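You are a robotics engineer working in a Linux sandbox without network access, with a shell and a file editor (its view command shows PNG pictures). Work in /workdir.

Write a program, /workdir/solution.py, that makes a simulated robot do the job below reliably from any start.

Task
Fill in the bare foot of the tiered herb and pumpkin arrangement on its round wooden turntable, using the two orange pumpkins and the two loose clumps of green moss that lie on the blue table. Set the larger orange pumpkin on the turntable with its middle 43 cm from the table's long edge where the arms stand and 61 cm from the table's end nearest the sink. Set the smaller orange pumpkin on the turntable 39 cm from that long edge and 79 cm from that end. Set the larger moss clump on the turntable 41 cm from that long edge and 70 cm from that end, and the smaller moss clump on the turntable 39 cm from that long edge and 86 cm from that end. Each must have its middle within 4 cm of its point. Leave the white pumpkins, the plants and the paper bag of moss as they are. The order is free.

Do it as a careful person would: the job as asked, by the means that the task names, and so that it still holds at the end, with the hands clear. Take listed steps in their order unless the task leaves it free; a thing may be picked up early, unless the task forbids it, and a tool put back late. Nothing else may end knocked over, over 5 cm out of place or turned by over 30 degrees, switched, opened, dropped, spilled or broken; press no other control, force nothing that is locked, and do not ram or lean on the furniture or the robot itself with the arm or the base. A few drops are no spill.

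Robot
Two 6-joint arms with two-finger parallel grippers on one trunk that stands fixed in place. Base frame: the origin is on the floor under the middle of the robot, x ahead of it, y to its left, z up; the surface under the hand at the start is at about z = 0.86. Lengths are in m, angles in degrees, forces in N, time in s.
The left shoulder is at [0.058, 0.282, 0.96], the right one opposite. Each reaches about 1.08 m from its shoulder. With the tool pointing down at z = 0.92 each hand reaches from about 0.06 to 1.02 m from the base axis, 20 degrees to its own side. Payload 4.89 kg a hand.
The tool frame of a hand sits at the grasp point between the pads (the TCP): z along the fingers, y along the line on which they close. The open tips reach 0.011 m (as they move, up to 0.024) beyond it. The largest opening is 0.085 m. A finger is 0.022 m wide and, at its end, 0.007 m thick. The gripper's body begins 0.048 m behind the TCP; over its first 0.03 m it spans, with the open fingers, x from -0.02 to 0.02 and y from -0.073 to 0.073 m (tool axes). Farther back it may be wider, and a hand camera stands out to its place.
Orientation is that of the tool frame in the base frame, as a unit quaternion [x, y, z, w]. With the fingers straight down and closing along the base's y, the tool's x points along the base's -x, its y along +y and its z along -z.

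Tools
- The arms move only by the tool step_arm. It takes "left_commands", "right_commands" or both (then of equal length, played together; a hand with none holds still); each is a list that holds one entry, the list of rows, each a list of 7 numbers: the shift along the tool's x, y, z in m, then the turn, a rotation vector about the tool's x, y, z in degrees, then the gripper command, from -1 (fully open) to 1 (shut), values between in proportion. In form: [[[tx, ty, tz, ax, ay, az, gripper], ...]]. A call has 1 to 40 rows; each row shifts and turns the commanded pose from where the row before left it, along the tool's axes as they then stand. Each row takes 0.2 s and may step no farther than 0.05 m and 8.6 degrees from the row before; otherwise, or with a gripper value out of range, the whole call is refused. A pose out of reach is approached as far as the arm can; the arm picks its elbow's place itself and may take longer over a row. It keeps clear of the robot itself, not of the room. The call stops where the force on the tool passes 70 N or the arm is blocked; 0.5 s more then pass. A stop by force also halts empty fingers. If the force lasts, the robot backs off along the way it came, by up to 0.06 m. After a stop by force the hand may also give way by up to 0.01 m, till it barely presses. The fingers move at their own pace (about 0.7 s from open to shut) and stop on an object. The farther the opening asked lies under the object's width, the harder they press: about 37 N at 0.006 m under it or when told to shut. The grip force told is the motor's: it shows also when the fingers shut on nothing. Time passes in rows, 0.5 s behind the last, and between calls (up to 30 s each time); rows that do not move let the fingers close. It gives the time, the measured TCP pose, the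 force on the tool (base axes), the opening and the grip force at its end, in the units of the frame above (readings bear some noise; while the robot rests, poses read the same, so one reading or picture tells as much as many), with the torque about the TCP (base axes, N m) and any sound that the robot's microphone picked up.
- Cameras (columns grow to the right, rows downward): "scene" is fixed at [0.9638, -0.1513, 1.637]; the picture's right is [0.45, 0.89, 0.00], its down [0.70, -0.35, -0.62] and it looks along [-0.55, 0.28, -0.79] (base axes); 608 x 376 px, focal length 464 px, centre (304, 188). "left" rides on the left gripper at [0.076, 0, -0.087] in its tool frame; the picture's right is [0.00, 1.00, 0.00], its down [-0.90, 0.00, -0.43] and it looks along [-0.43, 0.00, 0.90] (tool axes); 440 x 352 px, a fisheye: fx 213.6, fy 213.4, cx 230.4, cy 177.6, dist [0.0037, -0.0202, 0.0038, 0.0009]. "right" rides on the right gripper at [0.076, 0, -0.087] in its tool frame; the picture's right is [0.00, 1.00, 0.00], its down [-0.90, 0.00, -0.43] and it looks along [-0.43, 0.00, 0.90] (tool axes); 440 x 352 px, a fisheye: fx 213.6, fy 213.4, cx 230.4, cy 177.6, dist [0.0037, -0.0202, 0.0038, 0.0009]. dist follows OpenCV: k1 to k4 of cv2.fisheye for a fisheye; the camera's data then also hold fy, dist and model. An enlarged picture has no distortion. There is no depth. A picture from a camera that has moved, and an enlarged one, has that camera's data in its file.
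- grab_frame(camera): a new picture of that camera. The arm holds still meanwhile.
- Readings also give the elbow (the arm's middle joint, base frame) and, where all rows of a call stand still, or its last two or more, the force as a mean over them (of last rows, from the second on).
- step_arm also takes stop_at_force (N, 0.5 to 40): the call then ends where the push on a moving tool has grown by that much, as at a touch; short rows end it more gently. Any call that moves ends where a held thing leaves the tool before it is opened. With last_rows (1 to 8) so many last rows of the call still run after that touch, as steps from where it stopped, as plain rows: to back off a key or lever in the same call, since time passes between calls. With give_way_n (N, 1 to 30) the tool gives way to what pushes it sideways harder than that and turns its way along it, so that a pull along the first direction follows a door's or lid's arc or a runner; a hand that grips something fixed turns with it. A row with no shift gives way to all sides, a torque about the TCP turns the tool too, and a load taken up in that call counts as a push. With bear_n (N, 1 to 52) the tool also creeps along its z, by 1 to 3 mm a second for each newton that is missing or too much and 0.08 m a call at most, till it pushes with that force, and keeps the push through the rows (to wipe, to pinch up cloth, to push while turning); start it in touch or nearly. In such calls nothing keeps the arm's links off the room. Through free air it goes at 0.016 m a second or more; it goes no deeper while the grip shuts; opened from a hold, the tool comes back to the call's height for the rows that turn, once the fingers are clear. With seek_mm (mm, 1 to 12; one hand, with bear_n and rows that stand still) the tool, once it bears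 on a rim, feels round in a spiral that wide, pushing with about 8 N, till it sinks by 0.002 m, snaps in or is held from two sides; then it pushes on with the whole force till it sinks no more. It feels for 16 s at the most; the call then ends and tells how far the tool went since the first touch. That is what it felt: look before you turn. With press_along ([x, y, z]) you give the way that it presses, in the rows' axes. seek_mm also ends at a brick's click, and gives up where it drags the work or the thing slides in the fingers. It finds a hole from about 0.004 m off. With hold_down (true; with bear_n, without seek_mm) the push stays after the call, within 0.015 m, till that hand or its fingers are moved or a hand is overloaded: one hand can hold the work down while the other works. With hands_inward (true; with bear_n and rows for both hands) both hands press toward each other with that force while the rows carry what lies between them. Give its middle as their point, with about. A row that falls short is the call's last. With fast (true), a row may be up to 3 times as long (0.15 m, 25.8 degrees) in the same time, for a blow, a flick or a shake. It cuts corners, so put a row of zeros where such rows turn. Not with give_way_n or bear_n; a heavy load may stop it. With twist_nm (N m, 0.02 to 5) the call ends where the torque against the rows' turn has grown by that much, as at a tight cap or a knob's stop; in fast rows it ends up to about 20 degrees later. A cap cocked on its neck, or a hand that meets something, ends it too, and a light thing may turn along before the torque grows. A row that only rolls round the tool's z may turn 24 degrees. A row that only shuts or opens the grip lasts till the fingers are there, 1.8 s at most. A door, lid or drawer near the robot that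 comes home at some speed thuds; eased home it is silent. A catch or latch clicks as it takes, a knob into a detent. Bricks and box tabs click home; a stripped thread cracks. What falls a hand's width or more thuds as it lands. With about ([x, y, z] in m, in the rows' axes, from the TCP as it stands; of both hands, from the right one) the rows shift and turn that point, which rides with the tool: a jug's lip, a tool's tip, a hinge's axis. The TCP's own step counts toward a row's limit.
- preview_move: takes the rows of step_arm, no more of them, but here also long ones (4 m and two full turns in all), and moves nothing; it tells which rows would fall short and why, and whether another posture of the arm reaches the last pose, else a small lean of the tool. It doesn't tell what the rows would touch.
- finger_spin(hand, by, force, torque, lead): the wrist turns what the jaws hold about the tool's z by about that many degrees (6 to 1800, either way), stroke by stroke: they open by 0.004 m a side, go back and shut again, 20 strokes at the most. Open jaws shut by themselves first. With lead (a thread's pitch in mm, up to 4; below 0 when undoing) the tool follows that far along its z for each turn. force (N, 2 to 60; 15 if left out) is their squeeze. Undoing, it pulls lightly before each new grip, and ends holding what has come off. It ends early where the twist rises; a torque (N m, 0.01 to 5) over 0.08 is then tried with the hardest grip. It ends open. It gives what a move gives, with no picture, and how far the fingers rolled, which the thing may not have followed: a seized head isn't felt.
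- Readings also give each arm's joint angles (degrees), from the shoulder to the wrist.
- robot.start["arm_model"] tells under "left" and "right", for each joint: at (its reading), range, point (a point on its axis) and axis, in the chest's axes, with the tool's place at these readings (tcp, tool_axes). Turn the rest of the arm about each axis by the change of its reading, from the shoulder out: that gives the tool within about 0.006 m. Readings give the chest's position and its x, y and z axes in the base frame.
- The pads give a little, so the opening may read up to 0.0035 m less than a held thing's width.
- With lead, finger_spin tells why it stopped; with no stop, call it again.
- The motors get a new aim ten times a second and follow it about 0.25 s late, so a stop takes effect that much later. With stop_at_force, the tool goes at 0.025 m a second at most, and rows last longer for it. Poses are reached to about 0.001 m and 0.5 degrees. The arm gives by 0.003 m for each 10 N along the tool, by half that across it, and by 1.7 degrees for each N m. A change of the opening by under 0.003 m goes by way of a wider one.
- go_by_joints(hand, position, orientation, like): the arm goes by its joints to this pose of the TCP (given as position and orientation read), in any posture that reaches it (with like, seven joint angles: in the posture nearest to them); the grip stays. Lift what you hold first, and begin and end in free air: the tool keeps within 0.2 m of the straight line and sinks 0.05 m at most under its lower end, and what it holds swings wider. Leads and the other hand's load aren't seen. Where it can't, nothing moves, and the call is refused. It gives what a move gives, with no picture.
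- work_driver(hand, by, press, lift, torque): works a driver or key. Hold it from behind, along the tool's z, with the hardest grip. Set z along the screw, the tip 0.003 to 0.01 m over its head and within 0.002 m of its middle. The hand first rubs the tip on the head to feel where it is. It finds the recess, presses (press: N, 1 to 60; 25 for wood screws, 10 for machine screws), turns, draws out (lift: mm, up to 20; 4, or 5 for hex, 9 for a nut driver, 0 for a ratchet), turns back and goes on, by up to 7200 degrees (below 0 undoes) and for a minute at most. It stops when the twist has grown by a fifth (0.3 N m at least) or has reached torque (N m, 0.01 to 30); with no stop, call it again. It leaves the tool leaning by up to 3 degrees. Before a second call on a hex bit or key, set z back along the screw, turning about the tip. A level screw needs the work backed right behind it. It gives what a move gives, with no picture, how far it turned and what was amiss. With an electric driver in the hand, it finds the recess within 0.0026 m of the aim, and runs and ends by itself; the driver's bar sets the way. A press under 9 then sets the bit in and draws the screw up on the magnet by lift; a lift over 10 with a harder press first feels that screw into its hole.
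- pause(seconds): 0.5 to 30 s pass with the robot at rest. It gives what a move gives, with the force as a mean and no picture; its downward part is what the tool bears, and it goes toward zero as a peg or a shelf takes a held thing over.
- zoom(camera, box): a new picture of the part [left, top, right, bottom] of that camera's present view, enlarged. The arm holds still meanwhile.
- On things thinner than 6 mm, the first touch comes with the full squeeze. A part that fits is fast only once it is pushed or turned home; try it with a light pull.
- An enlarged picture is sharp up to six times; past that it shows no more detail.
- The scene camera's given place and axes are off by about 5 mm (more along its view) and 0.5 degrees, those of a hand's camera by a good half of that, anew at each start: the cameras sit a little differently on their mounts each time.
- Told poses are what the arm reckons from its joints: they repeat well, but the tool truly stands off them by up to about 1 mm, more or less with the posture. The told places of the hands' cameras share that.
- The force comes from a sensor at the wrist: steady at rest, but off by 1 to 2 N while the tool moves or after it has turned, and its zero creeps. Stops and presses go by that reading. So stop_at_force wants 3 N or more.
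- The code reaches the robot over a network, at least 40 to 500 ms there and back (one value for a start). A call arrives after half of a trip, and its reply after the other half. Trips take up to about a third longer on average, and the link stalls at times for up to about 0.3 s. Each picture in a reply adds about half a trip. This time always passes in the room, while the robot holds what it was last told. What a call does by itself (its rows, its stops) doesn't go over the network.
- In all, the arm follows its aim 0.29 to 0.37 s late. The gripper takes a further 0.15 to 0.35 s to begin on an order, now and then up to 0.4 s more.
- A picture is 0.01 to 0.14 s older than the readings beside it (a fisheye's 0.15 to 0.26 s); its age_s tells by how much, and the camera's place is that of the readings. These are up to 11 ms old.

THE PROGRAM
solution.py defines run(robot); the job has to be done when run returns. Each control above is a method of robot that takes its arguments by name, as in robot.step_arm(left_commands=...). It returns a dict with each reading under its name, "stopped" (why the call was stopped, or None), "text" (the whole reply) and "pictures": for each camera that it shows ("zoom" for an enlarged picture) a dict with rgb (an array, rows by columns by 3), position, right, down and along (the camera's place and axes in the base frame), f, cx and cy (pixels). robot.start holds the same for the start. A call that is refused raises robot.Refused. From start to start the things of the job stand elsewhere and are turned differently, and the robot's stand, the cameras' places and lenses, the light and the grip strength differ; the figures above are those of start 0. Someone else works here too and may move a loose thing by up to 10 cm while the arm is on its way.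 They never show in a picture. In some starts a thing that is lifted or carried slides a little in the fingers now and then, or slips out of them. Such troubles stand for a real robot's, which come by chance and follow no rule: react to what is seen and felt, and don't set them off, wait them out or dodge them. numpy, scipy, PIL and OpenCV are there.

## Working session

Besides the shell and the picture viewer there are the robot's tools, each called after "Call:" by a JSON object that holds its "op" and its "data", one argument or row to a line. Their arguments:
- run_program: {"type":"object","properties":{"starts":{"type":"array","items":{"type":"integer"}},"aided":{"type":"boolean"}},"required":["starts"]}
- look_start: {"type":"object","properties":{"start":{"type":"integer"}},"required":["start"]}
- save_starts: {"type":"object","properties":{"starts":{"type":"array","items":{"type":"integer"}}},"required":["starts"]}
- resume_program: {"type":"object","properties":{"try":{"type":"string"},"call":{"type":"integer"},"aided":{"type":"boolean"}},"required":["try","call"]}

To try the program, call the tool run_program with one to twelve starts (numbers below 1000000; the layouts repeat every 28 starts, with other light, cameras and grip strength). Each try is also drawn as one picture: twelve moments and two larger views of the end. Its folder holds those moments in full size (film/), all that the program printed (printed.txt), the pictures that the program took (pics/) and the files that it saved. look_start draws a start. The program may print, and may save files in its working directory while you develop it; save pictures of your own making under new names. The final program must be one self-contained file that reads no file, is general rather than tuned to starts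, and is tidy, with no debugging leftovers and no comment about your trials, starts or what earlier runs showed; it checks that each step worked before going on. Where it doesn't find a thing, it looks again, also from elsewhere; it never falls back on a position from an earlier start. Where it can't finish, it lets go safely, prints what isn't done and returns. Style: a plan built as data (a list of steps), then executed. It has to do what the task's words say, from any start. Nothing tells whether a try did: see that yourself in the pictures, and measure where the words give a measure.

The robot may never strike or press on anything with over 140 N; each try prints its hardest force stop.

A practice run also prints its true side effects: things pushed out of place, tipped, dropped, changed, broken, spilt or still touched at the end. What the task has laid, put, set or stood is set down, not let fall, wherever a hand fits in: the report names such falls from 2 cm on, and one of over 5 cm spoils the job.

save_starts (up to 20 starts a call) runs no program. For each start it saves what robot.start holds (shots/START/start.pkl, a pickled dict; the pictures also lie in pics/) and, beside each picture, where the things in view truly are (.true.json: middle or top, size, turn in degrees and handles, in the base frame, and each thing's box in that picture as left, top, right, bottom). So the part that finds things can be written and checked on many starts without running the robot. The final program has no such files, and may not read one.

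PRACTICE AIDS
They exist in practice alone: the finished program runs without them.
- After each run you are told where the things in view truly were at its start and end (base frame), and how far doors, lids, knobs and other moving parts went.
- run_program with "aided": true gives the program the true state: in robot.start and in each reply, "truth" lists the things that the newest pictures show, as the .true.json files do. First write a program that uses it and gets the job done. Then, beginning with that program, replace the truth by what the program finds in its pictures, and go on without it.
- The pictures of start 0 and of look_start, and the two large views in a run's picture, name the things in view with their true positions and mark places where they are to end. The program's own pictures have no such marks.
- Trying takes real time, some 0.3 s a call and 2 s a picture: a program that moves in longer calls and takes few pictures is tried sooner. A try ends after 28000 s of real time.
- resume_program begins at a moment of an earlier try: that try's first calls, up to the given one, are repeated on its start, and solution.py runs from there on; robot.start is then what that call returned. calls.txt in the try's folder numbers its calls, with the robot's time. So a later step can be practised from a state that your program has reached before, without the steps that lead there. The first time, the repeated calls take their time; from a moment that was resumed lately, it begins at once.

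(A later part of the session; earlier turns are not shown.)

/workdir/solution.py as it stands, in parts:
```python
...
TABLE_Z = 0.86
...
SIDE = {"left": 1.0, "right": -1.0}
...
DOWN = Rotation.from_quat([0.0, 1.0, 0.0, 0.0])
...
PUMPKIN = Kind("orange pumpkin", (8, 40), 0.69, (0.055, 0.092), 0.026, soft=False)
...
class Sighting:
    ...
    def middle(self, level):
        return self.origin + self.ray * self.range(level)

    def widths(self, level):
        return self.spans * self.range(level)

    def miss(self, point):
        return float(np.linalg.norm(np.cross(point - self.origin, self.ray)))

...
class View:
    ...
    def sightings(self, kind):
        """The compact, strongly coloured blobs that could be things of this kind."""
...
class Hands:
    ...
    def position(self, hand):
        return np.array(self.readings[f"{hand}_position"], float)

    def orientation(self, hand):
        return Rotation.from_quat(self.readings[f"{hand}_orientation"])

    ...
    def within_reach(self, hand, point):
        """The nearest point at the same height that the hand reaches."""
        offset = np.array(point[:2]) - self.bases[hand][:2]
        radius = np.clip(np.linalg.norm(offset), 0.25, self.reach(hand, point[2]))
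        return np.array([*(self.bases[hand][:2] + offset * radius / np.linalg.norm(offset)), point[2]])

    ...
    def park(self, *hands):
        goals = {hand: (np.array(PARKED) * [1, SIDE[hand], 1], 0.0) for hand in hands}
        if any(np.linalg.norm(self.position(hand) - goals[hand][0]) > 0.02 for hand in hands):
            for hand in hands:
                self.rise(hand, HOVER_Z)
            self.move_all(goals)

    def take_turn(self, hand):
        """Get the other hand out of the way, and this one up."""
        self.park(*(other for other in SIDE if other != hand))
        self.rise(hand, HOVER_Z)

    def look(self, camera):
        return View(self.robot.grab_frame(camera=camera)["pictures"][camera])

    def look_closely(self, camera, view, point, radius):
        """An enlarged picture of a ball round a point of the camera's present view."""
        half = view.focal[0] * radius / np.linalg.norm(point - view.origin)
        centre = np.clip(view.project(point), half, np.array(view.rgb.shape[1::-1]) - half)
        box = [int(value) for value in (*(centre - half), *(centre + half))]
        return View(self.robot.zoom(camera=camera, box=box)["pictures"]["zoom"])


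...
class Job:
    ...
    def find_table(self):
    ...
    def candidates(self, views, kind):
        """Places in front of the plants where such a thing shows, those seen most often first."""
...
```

```bash
cd /workdir; cp solution.py dev/v1.py; for s in 0 1 2; do head -3 runs/010_start$s/printed.txt; done; ls runs/010_start1 runs/010_start1/pics | tr '\n' ' ' | sed 's/[0-9]*_[a-z]*.json//g'; python3 -c "
from PIL import Image
import glob
fs=sorted(glob.glob('runs/010_start1/pics/*_left.png'))
print(fs)
fs=fs[6:14]+fs[-8:]
S=Image.new('RGB',(440*4,352*4))
for i,f in enumerate(fs): S.paste(Image.open(f),((i%4)*440,(i//4)*352))
S.save('v.png')"
```

```text
table Table(corner=array([ 0.26668962, -0.61250613]), yaw=np.float64(-0.11898778762867045))
orange pumpkin ['left', 'right'] larger [ 0.4547 -0.0436  0.886 ] 0.0721 smaller [0.4031 0.2063 0.886 ] 0.0709
moss clump [] larger [ 0.5687 -0.2084  0.873 ] 0.0546 smaller [0.4816 0.3993 0.873 ] 0.039
table Table(corner=array([ 0.2669405 , -0.61626395]), yaw=np.float64(0.07182388308727211))
orange pumpkin ['left', 'right'] larger [ 0.3855 -0.1969  0.886 ] 0.0737 smaller [0.3004 0.2301 0.886 ] 0.0733
moss clump [] larger [ 0.569  -0.2134  0.873 ] 0.0548 smaller [0.4815 0.4    0.873 ] 0.0398
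table Table(corner=array([ 0.31362011, -0.55587207]), yaw=np.float64(-0.038703770485920844))
orange pumpkin ['left'] larger [0.5843 0.0015 0.886 ] 0.0743 smaller [0.5286 0.2426 0.886 ] 0.0731
moss clump [] larger [ 0.62   -0.1568  0.873 ] 0.0536 smaller [0.5271 0.4512 0.873 ] 0.0401
runs/010_start1: calls.txt film film.png pics printed.txt solution.py  runs/010_start1/pics:  000_left.png  000_right.png  000_scene.png  002_left.png  003_right.png  004_scene.png  008_left.png  009_zoom.png  011_left.png  012_zoom.png  016_right.png  017_zoom.png  021_left.png  022_zoom.png  026_right.png  028_right.png  033_right.png  036_right.png  047_right.png  051_left.png  053_left.png  058_left.png  061_left.png  067_left.png  070_left.png  074_left.png  078_left.png  088_left.png  092_right.png  094_right.png  098_right.png  102_right.png  112_right.png  116_left.png  118_left.png  123_left.png  126_left.png  136_left.png  138_left.png ['runs/010_start1/pics/000_left.png', 'runs/010_start1/pics/002_left.png', 'runs/010_start1/pics/008_left.png', 'runs/010_start1/pics/011_left.png', 'runs/010_start1/pics/021_left.png', 'runs/010_start1/pics/051_left.png', 'runs/010_start1/pics/053_left.png', 'runs/010_start1/pics/058_left.png', 'runs/010_start1/pics/061_left.png', 'runs/010_start1/pics/067_left.png', 'runs/010_start1/pics/070_left.png', 'runs/010_start1/pics/074_left.png', 'runs/010_start1/pics/078_left.png', 'runs/010_start1/pics/088_left.png', 'runs/010_start1/pics/116_left.png', 'runs/010_start1/pics/118_left.png', 'runs/010_start1/pics/123_left.png', 'runs/010_start1/pics/126_left.png', 'runs/010_start1/pics/136_left.png', 'runs/010_start1/pics/138_left.png']
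```

View /workdir/v.png

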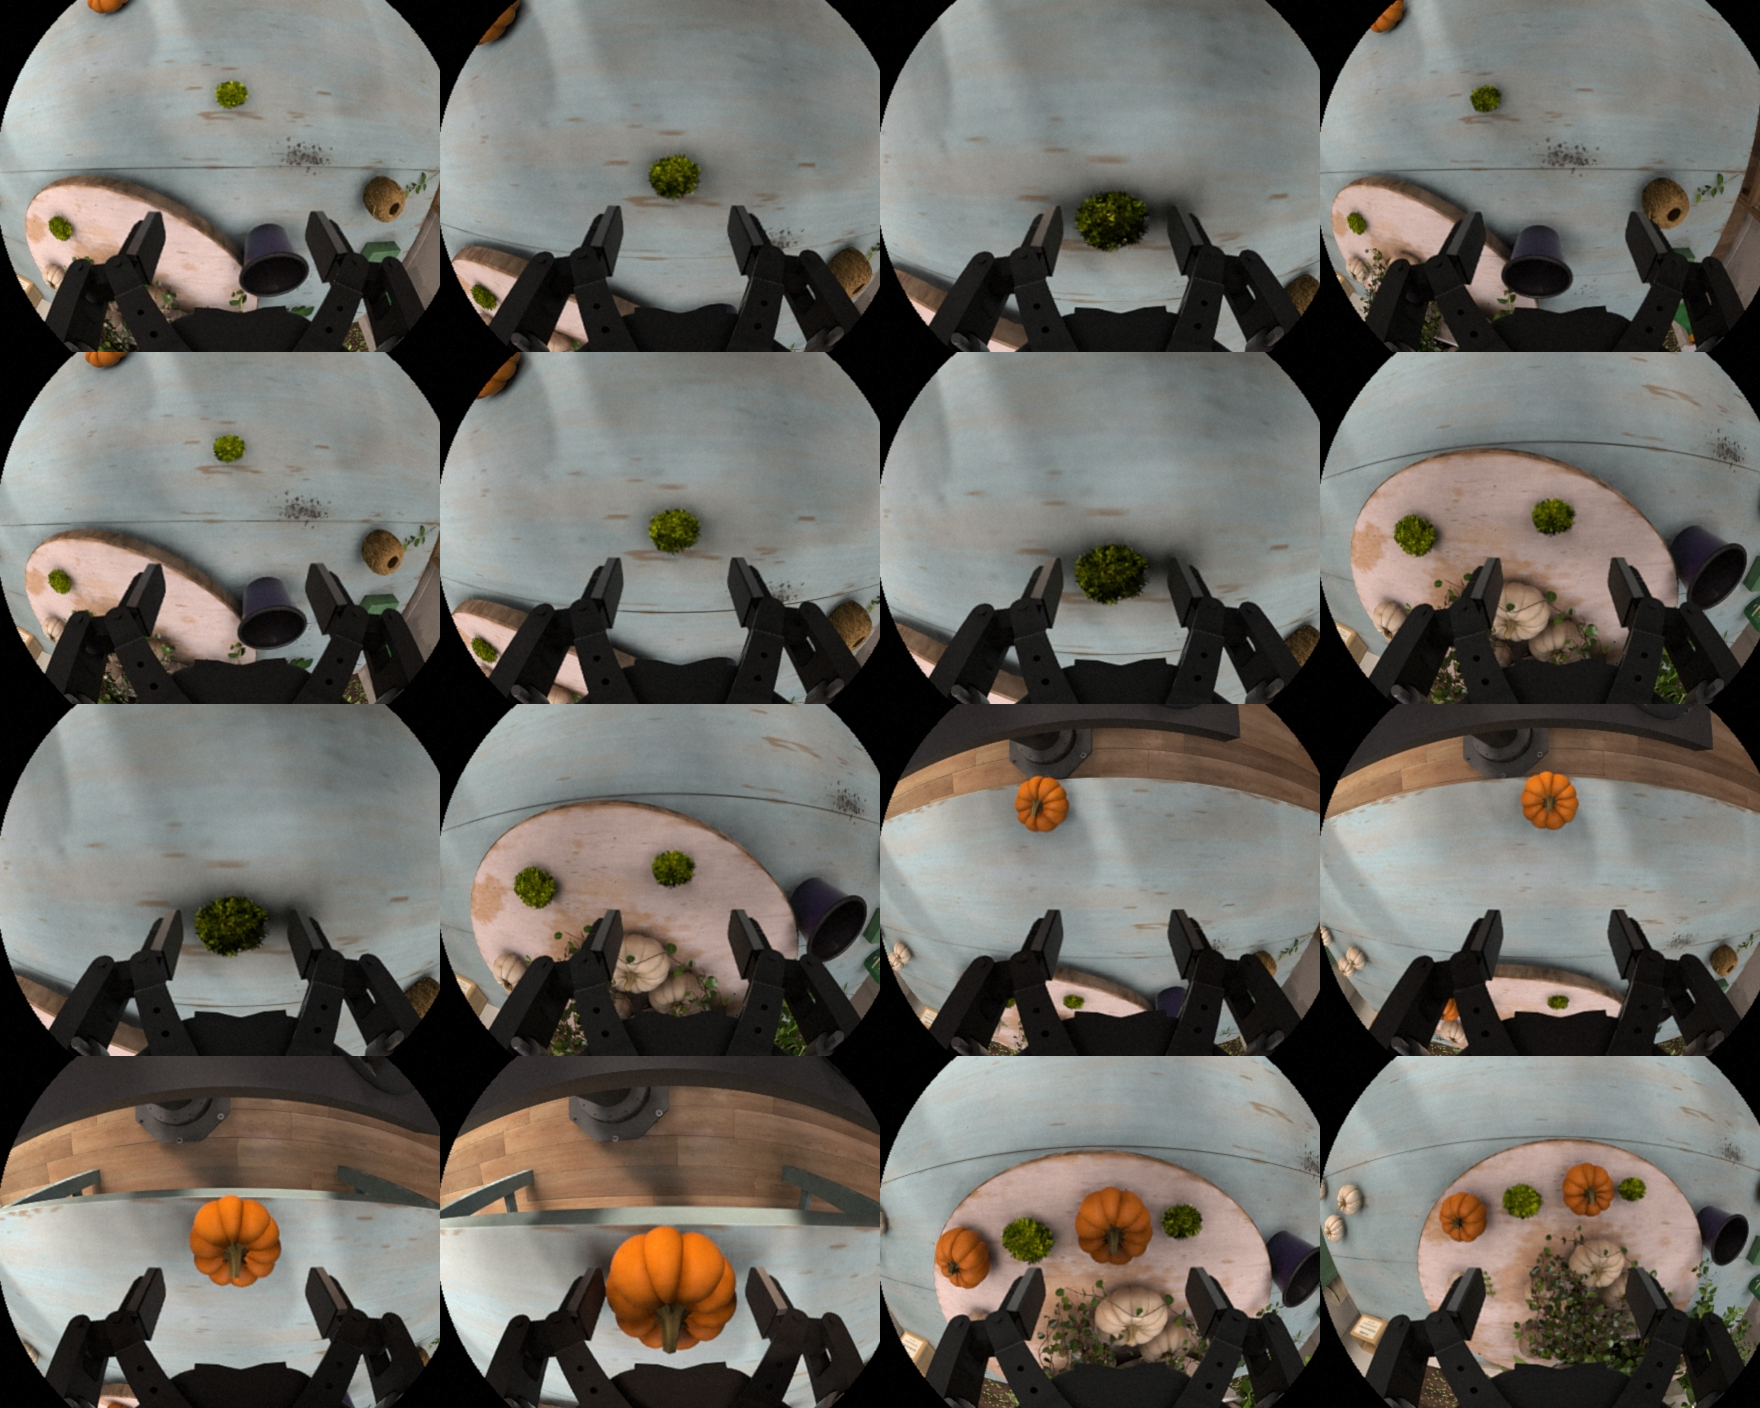

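```bash
cd /workdir; cp dev/v1.py solution.py; cat >> solution.py <<'E'

def goto(H,hand,p,R):
    turn=(H.orientation(hand).inv()*R).as_rotvec(degrees=True); shift=np.array(p)-H.position(hand)
    n=int(np.ceil(max(np.linalg.norm(shift)/0.04,np.linalg.norm(turn)/8,1)))
    fr=H.orientation(hand)*Rotation.from_rotvec(np.outer(np.arange(n)/n,turn),degrees=True)
    H.readings=H.robot.step_arm(**{hand+'_commands':[[[*s.tolist(),*(turn/n).tolist(),-1] for s in fr.inv().apply(shift/n)]]})
    if np.linalg.norm(H.position(hand)-p)>0.01: print('short',p,H.position(hand),H.readings['stopped'])
def run(robot):
    job=Job(robot); H=job.hands
    job.find_table()
    places=sorted(job.candidates(job.overviews,PUMPKIN)[:2],key=lambda p:p[1])
    for hand in SIDE:
        H.take_turn(hand); out=''
        for name,place in zip('Pp',places):
            for dx,dy in ((0.05,0.30),(-0.05,0.40)):
                p=H.within_reach(hand,[max(place[0]+dx,0.36),place[1]+SIDE[hand]*dy,1.0])
                goto(H,hand,p,Rotation.from_euler('x',-SIDE[hand]*35,degrees=True)*DOWN)
                v=H.look(hand)
                s=min(v.sightings(PUMPKIN),key=lambda s:s.miss(place))
                z=H.look_closely(hand,v,s.middle(TABLE_Z),0.07)
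                s=min(z.sightings(PUMPKIN),key=lambda s:s.miss(place))
                sh,w=s.widths(TABLE_Z); ct=-s.ray[2]; c=np.sqrt((sh**2-(w*ct)**2)/(1-ct**2))
                out+=f' | {name} th{np.degrees(np.arccos(ct)):.0f} w{w*1e3:.1f} s{sh*1e3:.1f} c{c*1e3:.1f}'
        print(hand,out)
    H.park(*SIDE)
E
```

```text
(no output)
```

Call:
{"op": "run_program", "data": {
  "starts": [10,12,15,23,27]
}}

```text
start 10: the program ran to its end; ended at 47 s after 33 calls; force stops 0; side effects: none; picture: runs/011_start10/film.png
truly, at the start (base frame, m): mini pumpkin middle [0.312, -0.11, 0.891], turned 85.0 degrees; turntable front top [0.625, 0.17, 0.91], turned -90.0 degrees; mini pumpkin middle [0.28, 0.258, 0.888], turned 41.0 degrees; moss clump middle [0.519, -0.16, 0.874]; moss clump middle [0.429, 0.45, 0.87]; nursery pot middle [0.683, 0.517, 0.906], turned -178.0 degrees; oregano sprig middle [0.81, 0.408, 1.052], turned to 0.0 degrees (shut 0.0, open 80.0); oregano sprig middle [0.805, 0.436, 1.022], turned to -0.0 degrees (shut 0.0, open 80.0); oregano sprig middle [0.808, 0.422, 1.036], turned to 0.0 degrees (shut 0.0, open 80.0); wire vine sprig middle [0.763, 0.311, 1.029], turned to 0.0 degrees (shut 0.0, open 80.0); wire vine sprig middle [0.8, 0.337, 1.086], turned to 0.0 degrees (shut 0.0, open 80.0); wire vine sprig middle [0.772, 0.314, 1.032], turned to 0.0 degrees (shut 0.0, open 80.0); oregano sprig middle [0.799, 0.459, 0.992], turned to -0.1 degrees (shut 0.0, open 80.0); oregano sprig middle [0.829, 0.426, 1.093], turned to -0.1 degrees (shut 0.0, open 80.0); oregano sprig middle [0.82, 0.428, 1.04], turned to 0.0 degrees (shut 0.0, open 80.0); wire vine sprig middle [0.775, 0.341, 0.995], turned to 0.0 degrees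 (shut 0.0, open 80.0)
truly, at the end (base frame, m): mini pumpkin middle [0.312, -0.11, 0.891], turned 85.0 degrees; turntable front top [0.625, 0.17, 0.91], turned -90.0 degrees; mini pumpkin middle [0.28, 0.258, 0.888], turned 41.0 degrees; moss clump middle [0.519, -0.16, 0.874]; moss clump middle [0.429, 0.45, 0.87]; ball of twine middle [0.58, 0.72, 0.895], turned -90.0 degrees; mini pumpkin middle [0.561, -0.46, 0.893], turned -166.0 degrees; nursery pot middle [0.683, 0.517, 0.906], turned -178.0 degrees; oregano cutting middle [0.571, 0.87, 0.868], turned -90.0 degrees
truly, parts that move: oregano sprig turns from 0 (shut) to 80 (open) degrees: 0 at the start, -0.1 to 0 on the way, -0.1 at the end; oregano sprig turns from 0 (shut) to 80 (open) degrees: -0 at the start, -0 to -0 on the way, -0 at the end; oregano sprig turns from 0 (shut) to 80 (open) degrees: 0 at the start, 0 to 0 on the way, 0 at the end; wire vine sprig turns from 0 (shut) to 80 (open) degrees: 0 at the start, 0 to 0 on the way, 0 at the end; wire vine sprig turns from 0 (shut) to 80 (open) degrees: 0 at the start, 0 to 0 on the way, 0 at the end; wire vine sprig turns from 0 (shut) to 80 (open) degrees: 0 at the start, 0 to 0 on the way, 0 at the end; oregano sprig turns from 0 (shut) to 80 (open) degrees: -0.1 at the start, -0.1 to -0.1 on the way, -0.1 at the end; oregano sprig turns from 0 (shut) to 80 (open) degrees: 0 at the start, 0 to 0 on the way, 0 at the end
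table Table(corner=array([ 0.21500542, -0.55875982]), yaw=np.float64(-0.3528961430079262))
left  | P th62 w75.8 s64.0 c60.3 | P th68 w76.2 s62.3 c59.7 | p th62 w70.9 s57.3 c52.8 | p th67 w67.6 s55.7 c53.3
right  | P th63 w76.5 s64.5 c60.8 | P th68 w76.3 s63.0 c60.6 | p th62 w72.8 s59.1 c54.6 | p th68 w72.8 s56.4 c53.2

start 12: the program ran to its end; ended at 38 s after 33 calls; force stops 0; side effects: none; picture: runs/011_start12/film.png
truly, at the start (base frame, m): mini pumpkin middle [0.411, -0.016, 0.891], turned -87.0 degrees; turntable front top [0.675, 0.17, 0.91], turned -90.0 degrees; mini pumpkin middle [0.379, 0.263, 0.888], turned -159.0 degrees; moss clump middle [0.569, -0.16, 0.874]; moss clump middle [0.479, 0.45, 0.87]; nursery pot middle [0.733, 0.517, 0.906], turned -178.0 degrees; sage sprig middle [0.836, 0.364, 1.16], turned to -0.1 degrees (shut 0.0, open 80.0); wire vine sprig middle [0.813, 0.311, 1.029], turned to 0.0 degrees (shut 0.0, open 80.0); wire vine sprig middle [0.776, 0.297, 0.962], turned to 0.0 degrees (shut 0.0, open 80.0); sage sprig middle [0.85, 0.351, 1.212], turned to -0.1 degrees (shut 0.0, open 80.0); wire vine sprig middle [0.824, 0.322, 1.01], turned to 0.0 degrees (shut 0.0, open 80.0); wire vine sprig middle [0.85, 0.336, 1.086], turned to 0.0 degrees (shut 0.0, open 80.0); wire vine sprig middle [0.825, 0.341, 0.995], turned to 0.0 degrees (shut 0.0, open 80.0); oregano sprig middle [0.855, 0.436, 1.022], turned to -0.0 degrees (shut 0.0, open 80.0); marjoram sprig middle [0.859, 0.339, 1.174], turned to -0.0 degrees (shut 0.0, open 80.0); wire vine sprig middle [0.849, 0.296, 1.124], turned to 0.0 degrees (shut 0.0, open 80.0)
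truly, at the end (base frame, m): mini pumpkin middle [0.411, -0.016, 0.891], turned -87.0 degrees; turntable front top [0.675, 0.17, 0.91], turned -90.0 degrees; mini pumpkin middle [0.379, 0.263, 0.888], turned -159.0 degrees; moss clump middle [0.569, -0.16, 0.874]; moss clump middle [0.479, 0.45, 0.87]; mini pumpkin middle [0.611, -0.46, 0.893], turned -166.0 degrees; ball of twine middle [0.63, 0.72, 0.895], turned -90.0 degrees
truly, parts that move: sage sprig turns from 0 (shut) to 80 (open) degrees: -0.1 at the start, -0.1 to -0.1 on the way, -0.1 at the end; wire vine sprig turns from 0 (shut) to 80 (open) degrees: 0 at the start, 0 to 0 on the way, 0 at the end; wire vine sprig turns from 0 (shut) to 80 (open) degrees: 0 at the start, 0 to 0 on the way, 0 at the end; sage sprig turns from 0 (shut) to 80 (open) degrees: -0.1 at the start, -0.1 to -0.1 on the way, -0.1 at the end; wire vine sprig turns from 0 (shut) to 80 (open) degrees: 0 at the start, 0 to 0 on the way, 0 at the end; wire vine sprig turns from 0 (shut) to 80 (open) degrees: 0 at the start, 0 to 0 on the way, 0 at the end; oregano sprig turns from 0 (shut) to 80 (open) degrees: -0 at the start, -0 to -0 on the way, -0 at the end; marjoram sprig turns from 0 (shut) to 80 (open) degrees: -0 at the start, -0 to -0 on the way, -0 at the end
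table Table(corner=array([ 0.2675654 , -0.55591835]), yaw=np.float64(-0.3920035382861555))
left  | P th62 w71.7 s60.0 c56.2 | P th68 w72.6 s58.1 c55.4 | p th61 w69.5 s53.6 c47.8 | p th67 w70.0 s51.8 c47.9
right  | P th62 w74.3 s64.4 c61.2 | P th68 w73.8 s63.1 c61.2 | p th61 w72.1 s57.5 c52.3 | p th67 w71.4 s55.1 c51.8

start 15: the program ran to its end; ended at 34 s after 33 calls; force stops 0; side effects: none; picture: runs/011_start15/film.png
truly, at the start (base frame, m): mini pumpkin middle [0.416, -0.054, 0.891], turned -1.0 degrees; turntable front top [0.675, 0.12, 0.91], turned -90.0 degrees; mini pumpkin middle [0.349, 0.192, 0.888], turned -129.0 degrees; moss clump middle [0.569, -0.21, 0.874]; moss clump middle [0.479, 0.4, 0.87]; sage sprig middle [0.836, 0.314, 1.16], turned to -0.1 degrees (shut 0.0, open 80.0); wire vine sprig middle [0.813, 0.261, 1.029], turned to 0.0 degrees (shut 0.0, open 80.0); wire vine sprig middle [0.776, 0.247, 0.962], turned to 0.0 degrees (shut 0.0, open 80.0); wire vine sprig middle [0.822, 0.264, 1.032], turned to 0.0 degrees (shut 0.0, open 80.0); wire vine sprig middle [0.791, 0.163, 1.017], turned to 0.0 degrees (shut 0.0, open 80.0); wire vine sprig middle [0.827, 0.259, 1.028], turned to -0.0 degrees (shut 0.0, open 80.0); wire vine sprig middle [0.849, 0.246, 1.124], turned to 0.0 degrees (shut 0.0, open 80.0); wire vine sprig middle [0.824, 0.272, 1.01], turned to 0.0 degrees (shut 0.0, open 80.0); wire vine sprig middle [0.85, 0.286, 1.086], turned to 0.0 degrees (shut 0.0, open 80.0); marjoram sprig middle [0.859, 0.289, 1.174], turned to -0.0 degrees (shut 0.0, open 80.0); wire vine sprig middle [0.838, 0.235, 1.048], turned to -0.0 degrees (shut 0.0, open 80.0)
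truly, at the end (base frame, m): mini pumpkin middle [0.416, -0.054, 0.891], turned -1.0 degrees; turntable front top [0.675, 0.12, 0.91], turned -90.0 degrees; mini pumpkin middle [0.349, 0.192, 0.888], turned -129.0 degrees; moss clump middle [0.569, -0.21, 0.874]; moss clump middle [0.479, 0.4, 0.87]; mini pumpkin middle [0.611, -0.51, 0.893], turned -166.0 degrees; ball of twine middle [0.63, 0.67, 0.895], turned -90.0 degrees
truly, parts that move: sage sprig turns from 0 (shut) to 80 (open) degrees: -0.1 at the start, -0.1 to -0.1 on the way, -0.1 at the end; wire vine sprig turns from 0 (shut) to 80 (open) degrees: 0 at the start, 0 to 0 on the way, 0 at the end; wire vine sprig turns from 0 (shut) to 80 (open) degrees: 0 at the start, 0 to 0 on the way, 0 at the end; wire vine sprig turns from 0 (shut) to 80 (open) degrees: 0 at the start, 0 to 0 on the way, 0 at the end; wire vine sprig turns from 0 (shut) to 80 (open) degrees: 0 at the start, 0 to 0 on the way, 0 at the end; wire vine sprig turns from 0 (shut) to 80 (open) degrees: -0 at the start, -0 to -0 on the way, -0 at the end; wire vine sprig turns from 0 (shut) to 80 (open) degrees: 0 at the start, 0 to 0 on the way, 0 at the end; wire vine sprig turns from 0 (shut) to 80 (open) degrees: 0 at the start, 0 to 0 on the way, 0 at the end
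table Table(corner=array([ 0.2723744 , -0.60788498]), yaw=np.float64(0.2508602760564624))
left  | P th62 w72.7 s64.3 c61.8 | P th68 w72.2 s61.7 c59.8 | p th62 w70.0 s56.9 c52.5 | p th67 w70.3 s54.6 c51.3
right  | P th61 w72.0 s63.5 c60.7 | P th68 w73.2 s62.0 c59.9 | p th61 w69.0 s57.4 c53.2 | p th67 w69.1 s54.8 c51.7

start 23: the program ran to its end; ended at 34 s after 33 calls; force stops 0; side effects: none; picture: runs/011_start23/film.png
truly, at the start (base frame, m): mini pumpkin middle [0.406, 0.086, 0.891], turned -89.0 degrees; turntable front top [0.725, 0.22, 0.91], turned -90.0 degrees; mini pumpkin middle [0.384, 0.311, 0.888], turned -22.0 degrees; moss clump middle [0.619, -0.11, 0.874]; moss clump middle [0.529, 0.5, 0.87]; sage sprig middle [0.886, 0.414, 1.16], turned to -0.1 degrees (shut 0.0, open 80.0); sage sprig middle [0.9, 0.401, 1.212], turned to -0.1 degrees (shut 0.0, open 80.0); marjoram sprig middle [0.909, 0.389, 1.174], turned to -0.0 degrees (shut 0.0, open 80.0); wire vine sprig middle [0.863, 0.361, 1.029], turned to 0.0 degrees (shut 0.0, open 80.0); wire vine sprig middle [0.9, 0.386, 1.086], turned to 0.0 degrees (shut 0.0, open 80.0); wire vine sprig middle [0.899, 0.346, 1.124], turned to 0.0 degrees (shut 0.0, open 80.0); wire vine sprig middle [0.872, 0.364, 1.032], turned to 0.0 degrees (shut 0.0, open 80.0); wire vine sprig middle [0.877, 0.359, 1.028], turned to -0.0 degrees (shut 0.0, open 80.0); oregano sprig middle [0.91, 0.457, 1.052], turned to 0.0 degrees (shut 0.0, open 80.0); wire vine sprig middle [0.905, 0.335, 1.13], turned to -0.0 degrees (shut 0.0, open 80.0); wire vine sprig middle [0.874, 0.372, 1.01], turned to 0.0 degrees (shut 0.0, open 80.0)
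truly, at the end (base frame, m): mini pumpkin middle [0.406, 0.086, 0.891], turned -89.0 degrees; turntable front top [0.725, 0.22, 0.91], turned -90.0 degrees; mini pumpkin middle [0.384, 0.311, 0.888], turned -22.0 degrees; moss clump middle [0.619, -0.11, 0.874]; moss clump middle [0.529, 0.5, 0.87]
truly, parts that move: sage sprig turns from 0 (shut) to 80 (open) degrees: -0.1 at the start, -0.1 to -0.1 on the way, -0.1 at the end; sage sprig turns from 0 (shut) to 80 (open) degrees: -0.1 at the start, -0.1 to -0.1 on the way, -0.1 at the end; marjoram sprig turns from 0 (shut) to 80 (open) degrees: -0 at the start, -0 to -0 on the way, -0 at the end; wire vine sprig turns from 0 (shut) to 80 (open) degrees: 0 at the start, 0 to 0 on the way, 0 at the end; wire vine sprig turns from 0 (shut) to 80 (open) degrees: 0 at the start, 0 to 0 on the way, 0 at the end; wire vine sprig turns from 0 (shut) to 80 (open) degrees: 0 at the start, 0 to 0 on the way, 0 at the end; wire vine sprig turns from 0 (shut) to 80 (open) degrees: 0 at the start, 0 to 0 on the way, 0 at the end; wire vine sprig turns from 0 (shut) to 80 (open) degrees: -0 at the start, -0 to -0 on the way, -0 at the end
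table Table(corner=array([ 0.31464105, -0.51410458]), yaw=np.float64(0.03548389300954733))
left  | P th62 w73.6 s62.3 c58.7 | P th68 w74.3 s60.3 c57.7 | p th61 w72.4 s55.4 c49.2 | p th67 w72.7 s54.4 c50.5
right  | P th62 w75.4 s65.2 c62.0 | P th68 w74.6 s63.4 c61.5 | p th62 w74.9 s57.1 c51.0 | p th68 w74.4 s55.2 c51.3

start 27: the program ran to its end; ended at 32 s after 33 calls; force stops 0; side effects: none; picture: runs/011_start27/film.png
truly, at the start (base frame, m): mini pumpkin middle [0.369, 0.119, 0.891], turned 1.0 degrees; turntable front top [0.625, 0.22, 0.91], turned -90.0 degrees; mini pumpkin middle [0.315, 0.319, 0.888], turned -42.0 degrees; moss clump middle [0.519, -0.11, 0.874]; moss clump middle [0.429, 0.5, 0.87]; wire vine sprig middle [0.726, 0.347, 0.962], turned to 0.0 degrees (shut 0.0, open 80.0); wire vine sprig middle [0.763, 0.361, 1.029], turned to 0.0 degrees (shut 0.0, open 80.0); wire vine sprig middle [0.772, 0.364, 1.032], turned to 0.0 degrees (shut 0.0, open 80.0); sage sprig middle [0.786, 0.414, 1.16], turned to -0.1 degrees (shut 0.0, open 80.0); wire vine sprig middle [0.774, 0.372, 1.01], turned to 0.0 degrees (shut 0.0, open 80.0); wire vine sprig middle [0.775, 0.391, 0.995], turned to 0.0 degrees (shut 0.0, open 80.0); nursery pot middle [0.683, 0.567, 0.906], turned -178.0 degrees; wire vine sprig middle [0.741, 0.263, 1.017], turned to 0.0 degrees (shut 0.0, open 80.0); wire vine sprig middle [0.8, 0.386, 1.086], turned to 0.0 degrees (shut 0.0, open 80.0); wire vine sprig middle [0.788, 0.335, 1.048], turned to -0.0 degrees (shut 0.0, open 80.0); mini pumpkin middle [0.73, 0.296, 0.942], turned -82.0 degrees
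truly, at the end (base frame, m): mini pumpkin middle [0.369, 0.119, 0.891], turned 1.0 degrees; turntable front top [0.625, 0.22, 0.91], turned -90.0 degrees; mini pumpkin middle [0.315, 0.319, 0.888], turned -42.0 degrees; moss clump middle [0.519, -0.11, 0.874]; moss clump middle [0.429, 0.5, 0.87]; ball of twine middle [0.58, 0.77, 0.895], turned -90.0 degrees; mini pumpkin middle [0.561, -0.41, 0.893], turned -166.0 degrees; nursery pot middle [0.683, 0.567, 0.906], turned -178.0 degrees
truly, parts that move: wire vine sprig turns from 0 (shut) to 80 (open) degrees: 0 at the start, 0 to 0 on the way, 0 at the end; wire vine sprig turns from 0 (shut) to 80 (open) degrees: 0 at the start, 0 to 0 on the way, 0 at the end; wire vine sprig turns from 0 (shut) to 80 (open) degrees: 0 at the start, 0 to 0 on the way, 0 at the end; sage sprig turns from 0 (shut) to 80 (open) degrees: -0.1 at the start, -0.1 to -0.1 on the way, -0.1 at the end; wire vine sprig turns from 0 (shut) to 80 (open) degrees: 0 at the start, 0 to 0 on the way, 0 at the end; wire vine sprig turns from 0 (shut) to 80 (open) degrees: 0 at the start, 0 to 0 on the way, 0 at the end; wire vine sprig turns from 0 (shut) to 80 (open) degrees: 0 at the start, 0 to 0 on the way, 0 at the end; wire vine sprig turns from 0 (shut) to 80 (open) degrees: -0 at the start, -0 to -0 on the way, -0 at the end
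table Table(corner=array([ 0.22331547, -0.51471419]), yaw=np.float64(0.4232271959949219))
left  | P th62 w74.5 s65.3 c62.5 | P th68 w74.6 s64.1 c62.2 | p th62 w75.3 s57.1 c50.7 | p th68 w75.5 s55.7 c51.5
right  | P th62 w71.3 s62.4 c59.5 | P th67 w71.6 s60.1 c57.8 | p th61 w71.8 s55.3 c49.1 | p th66 w71.3 s52.4 c47.9
```

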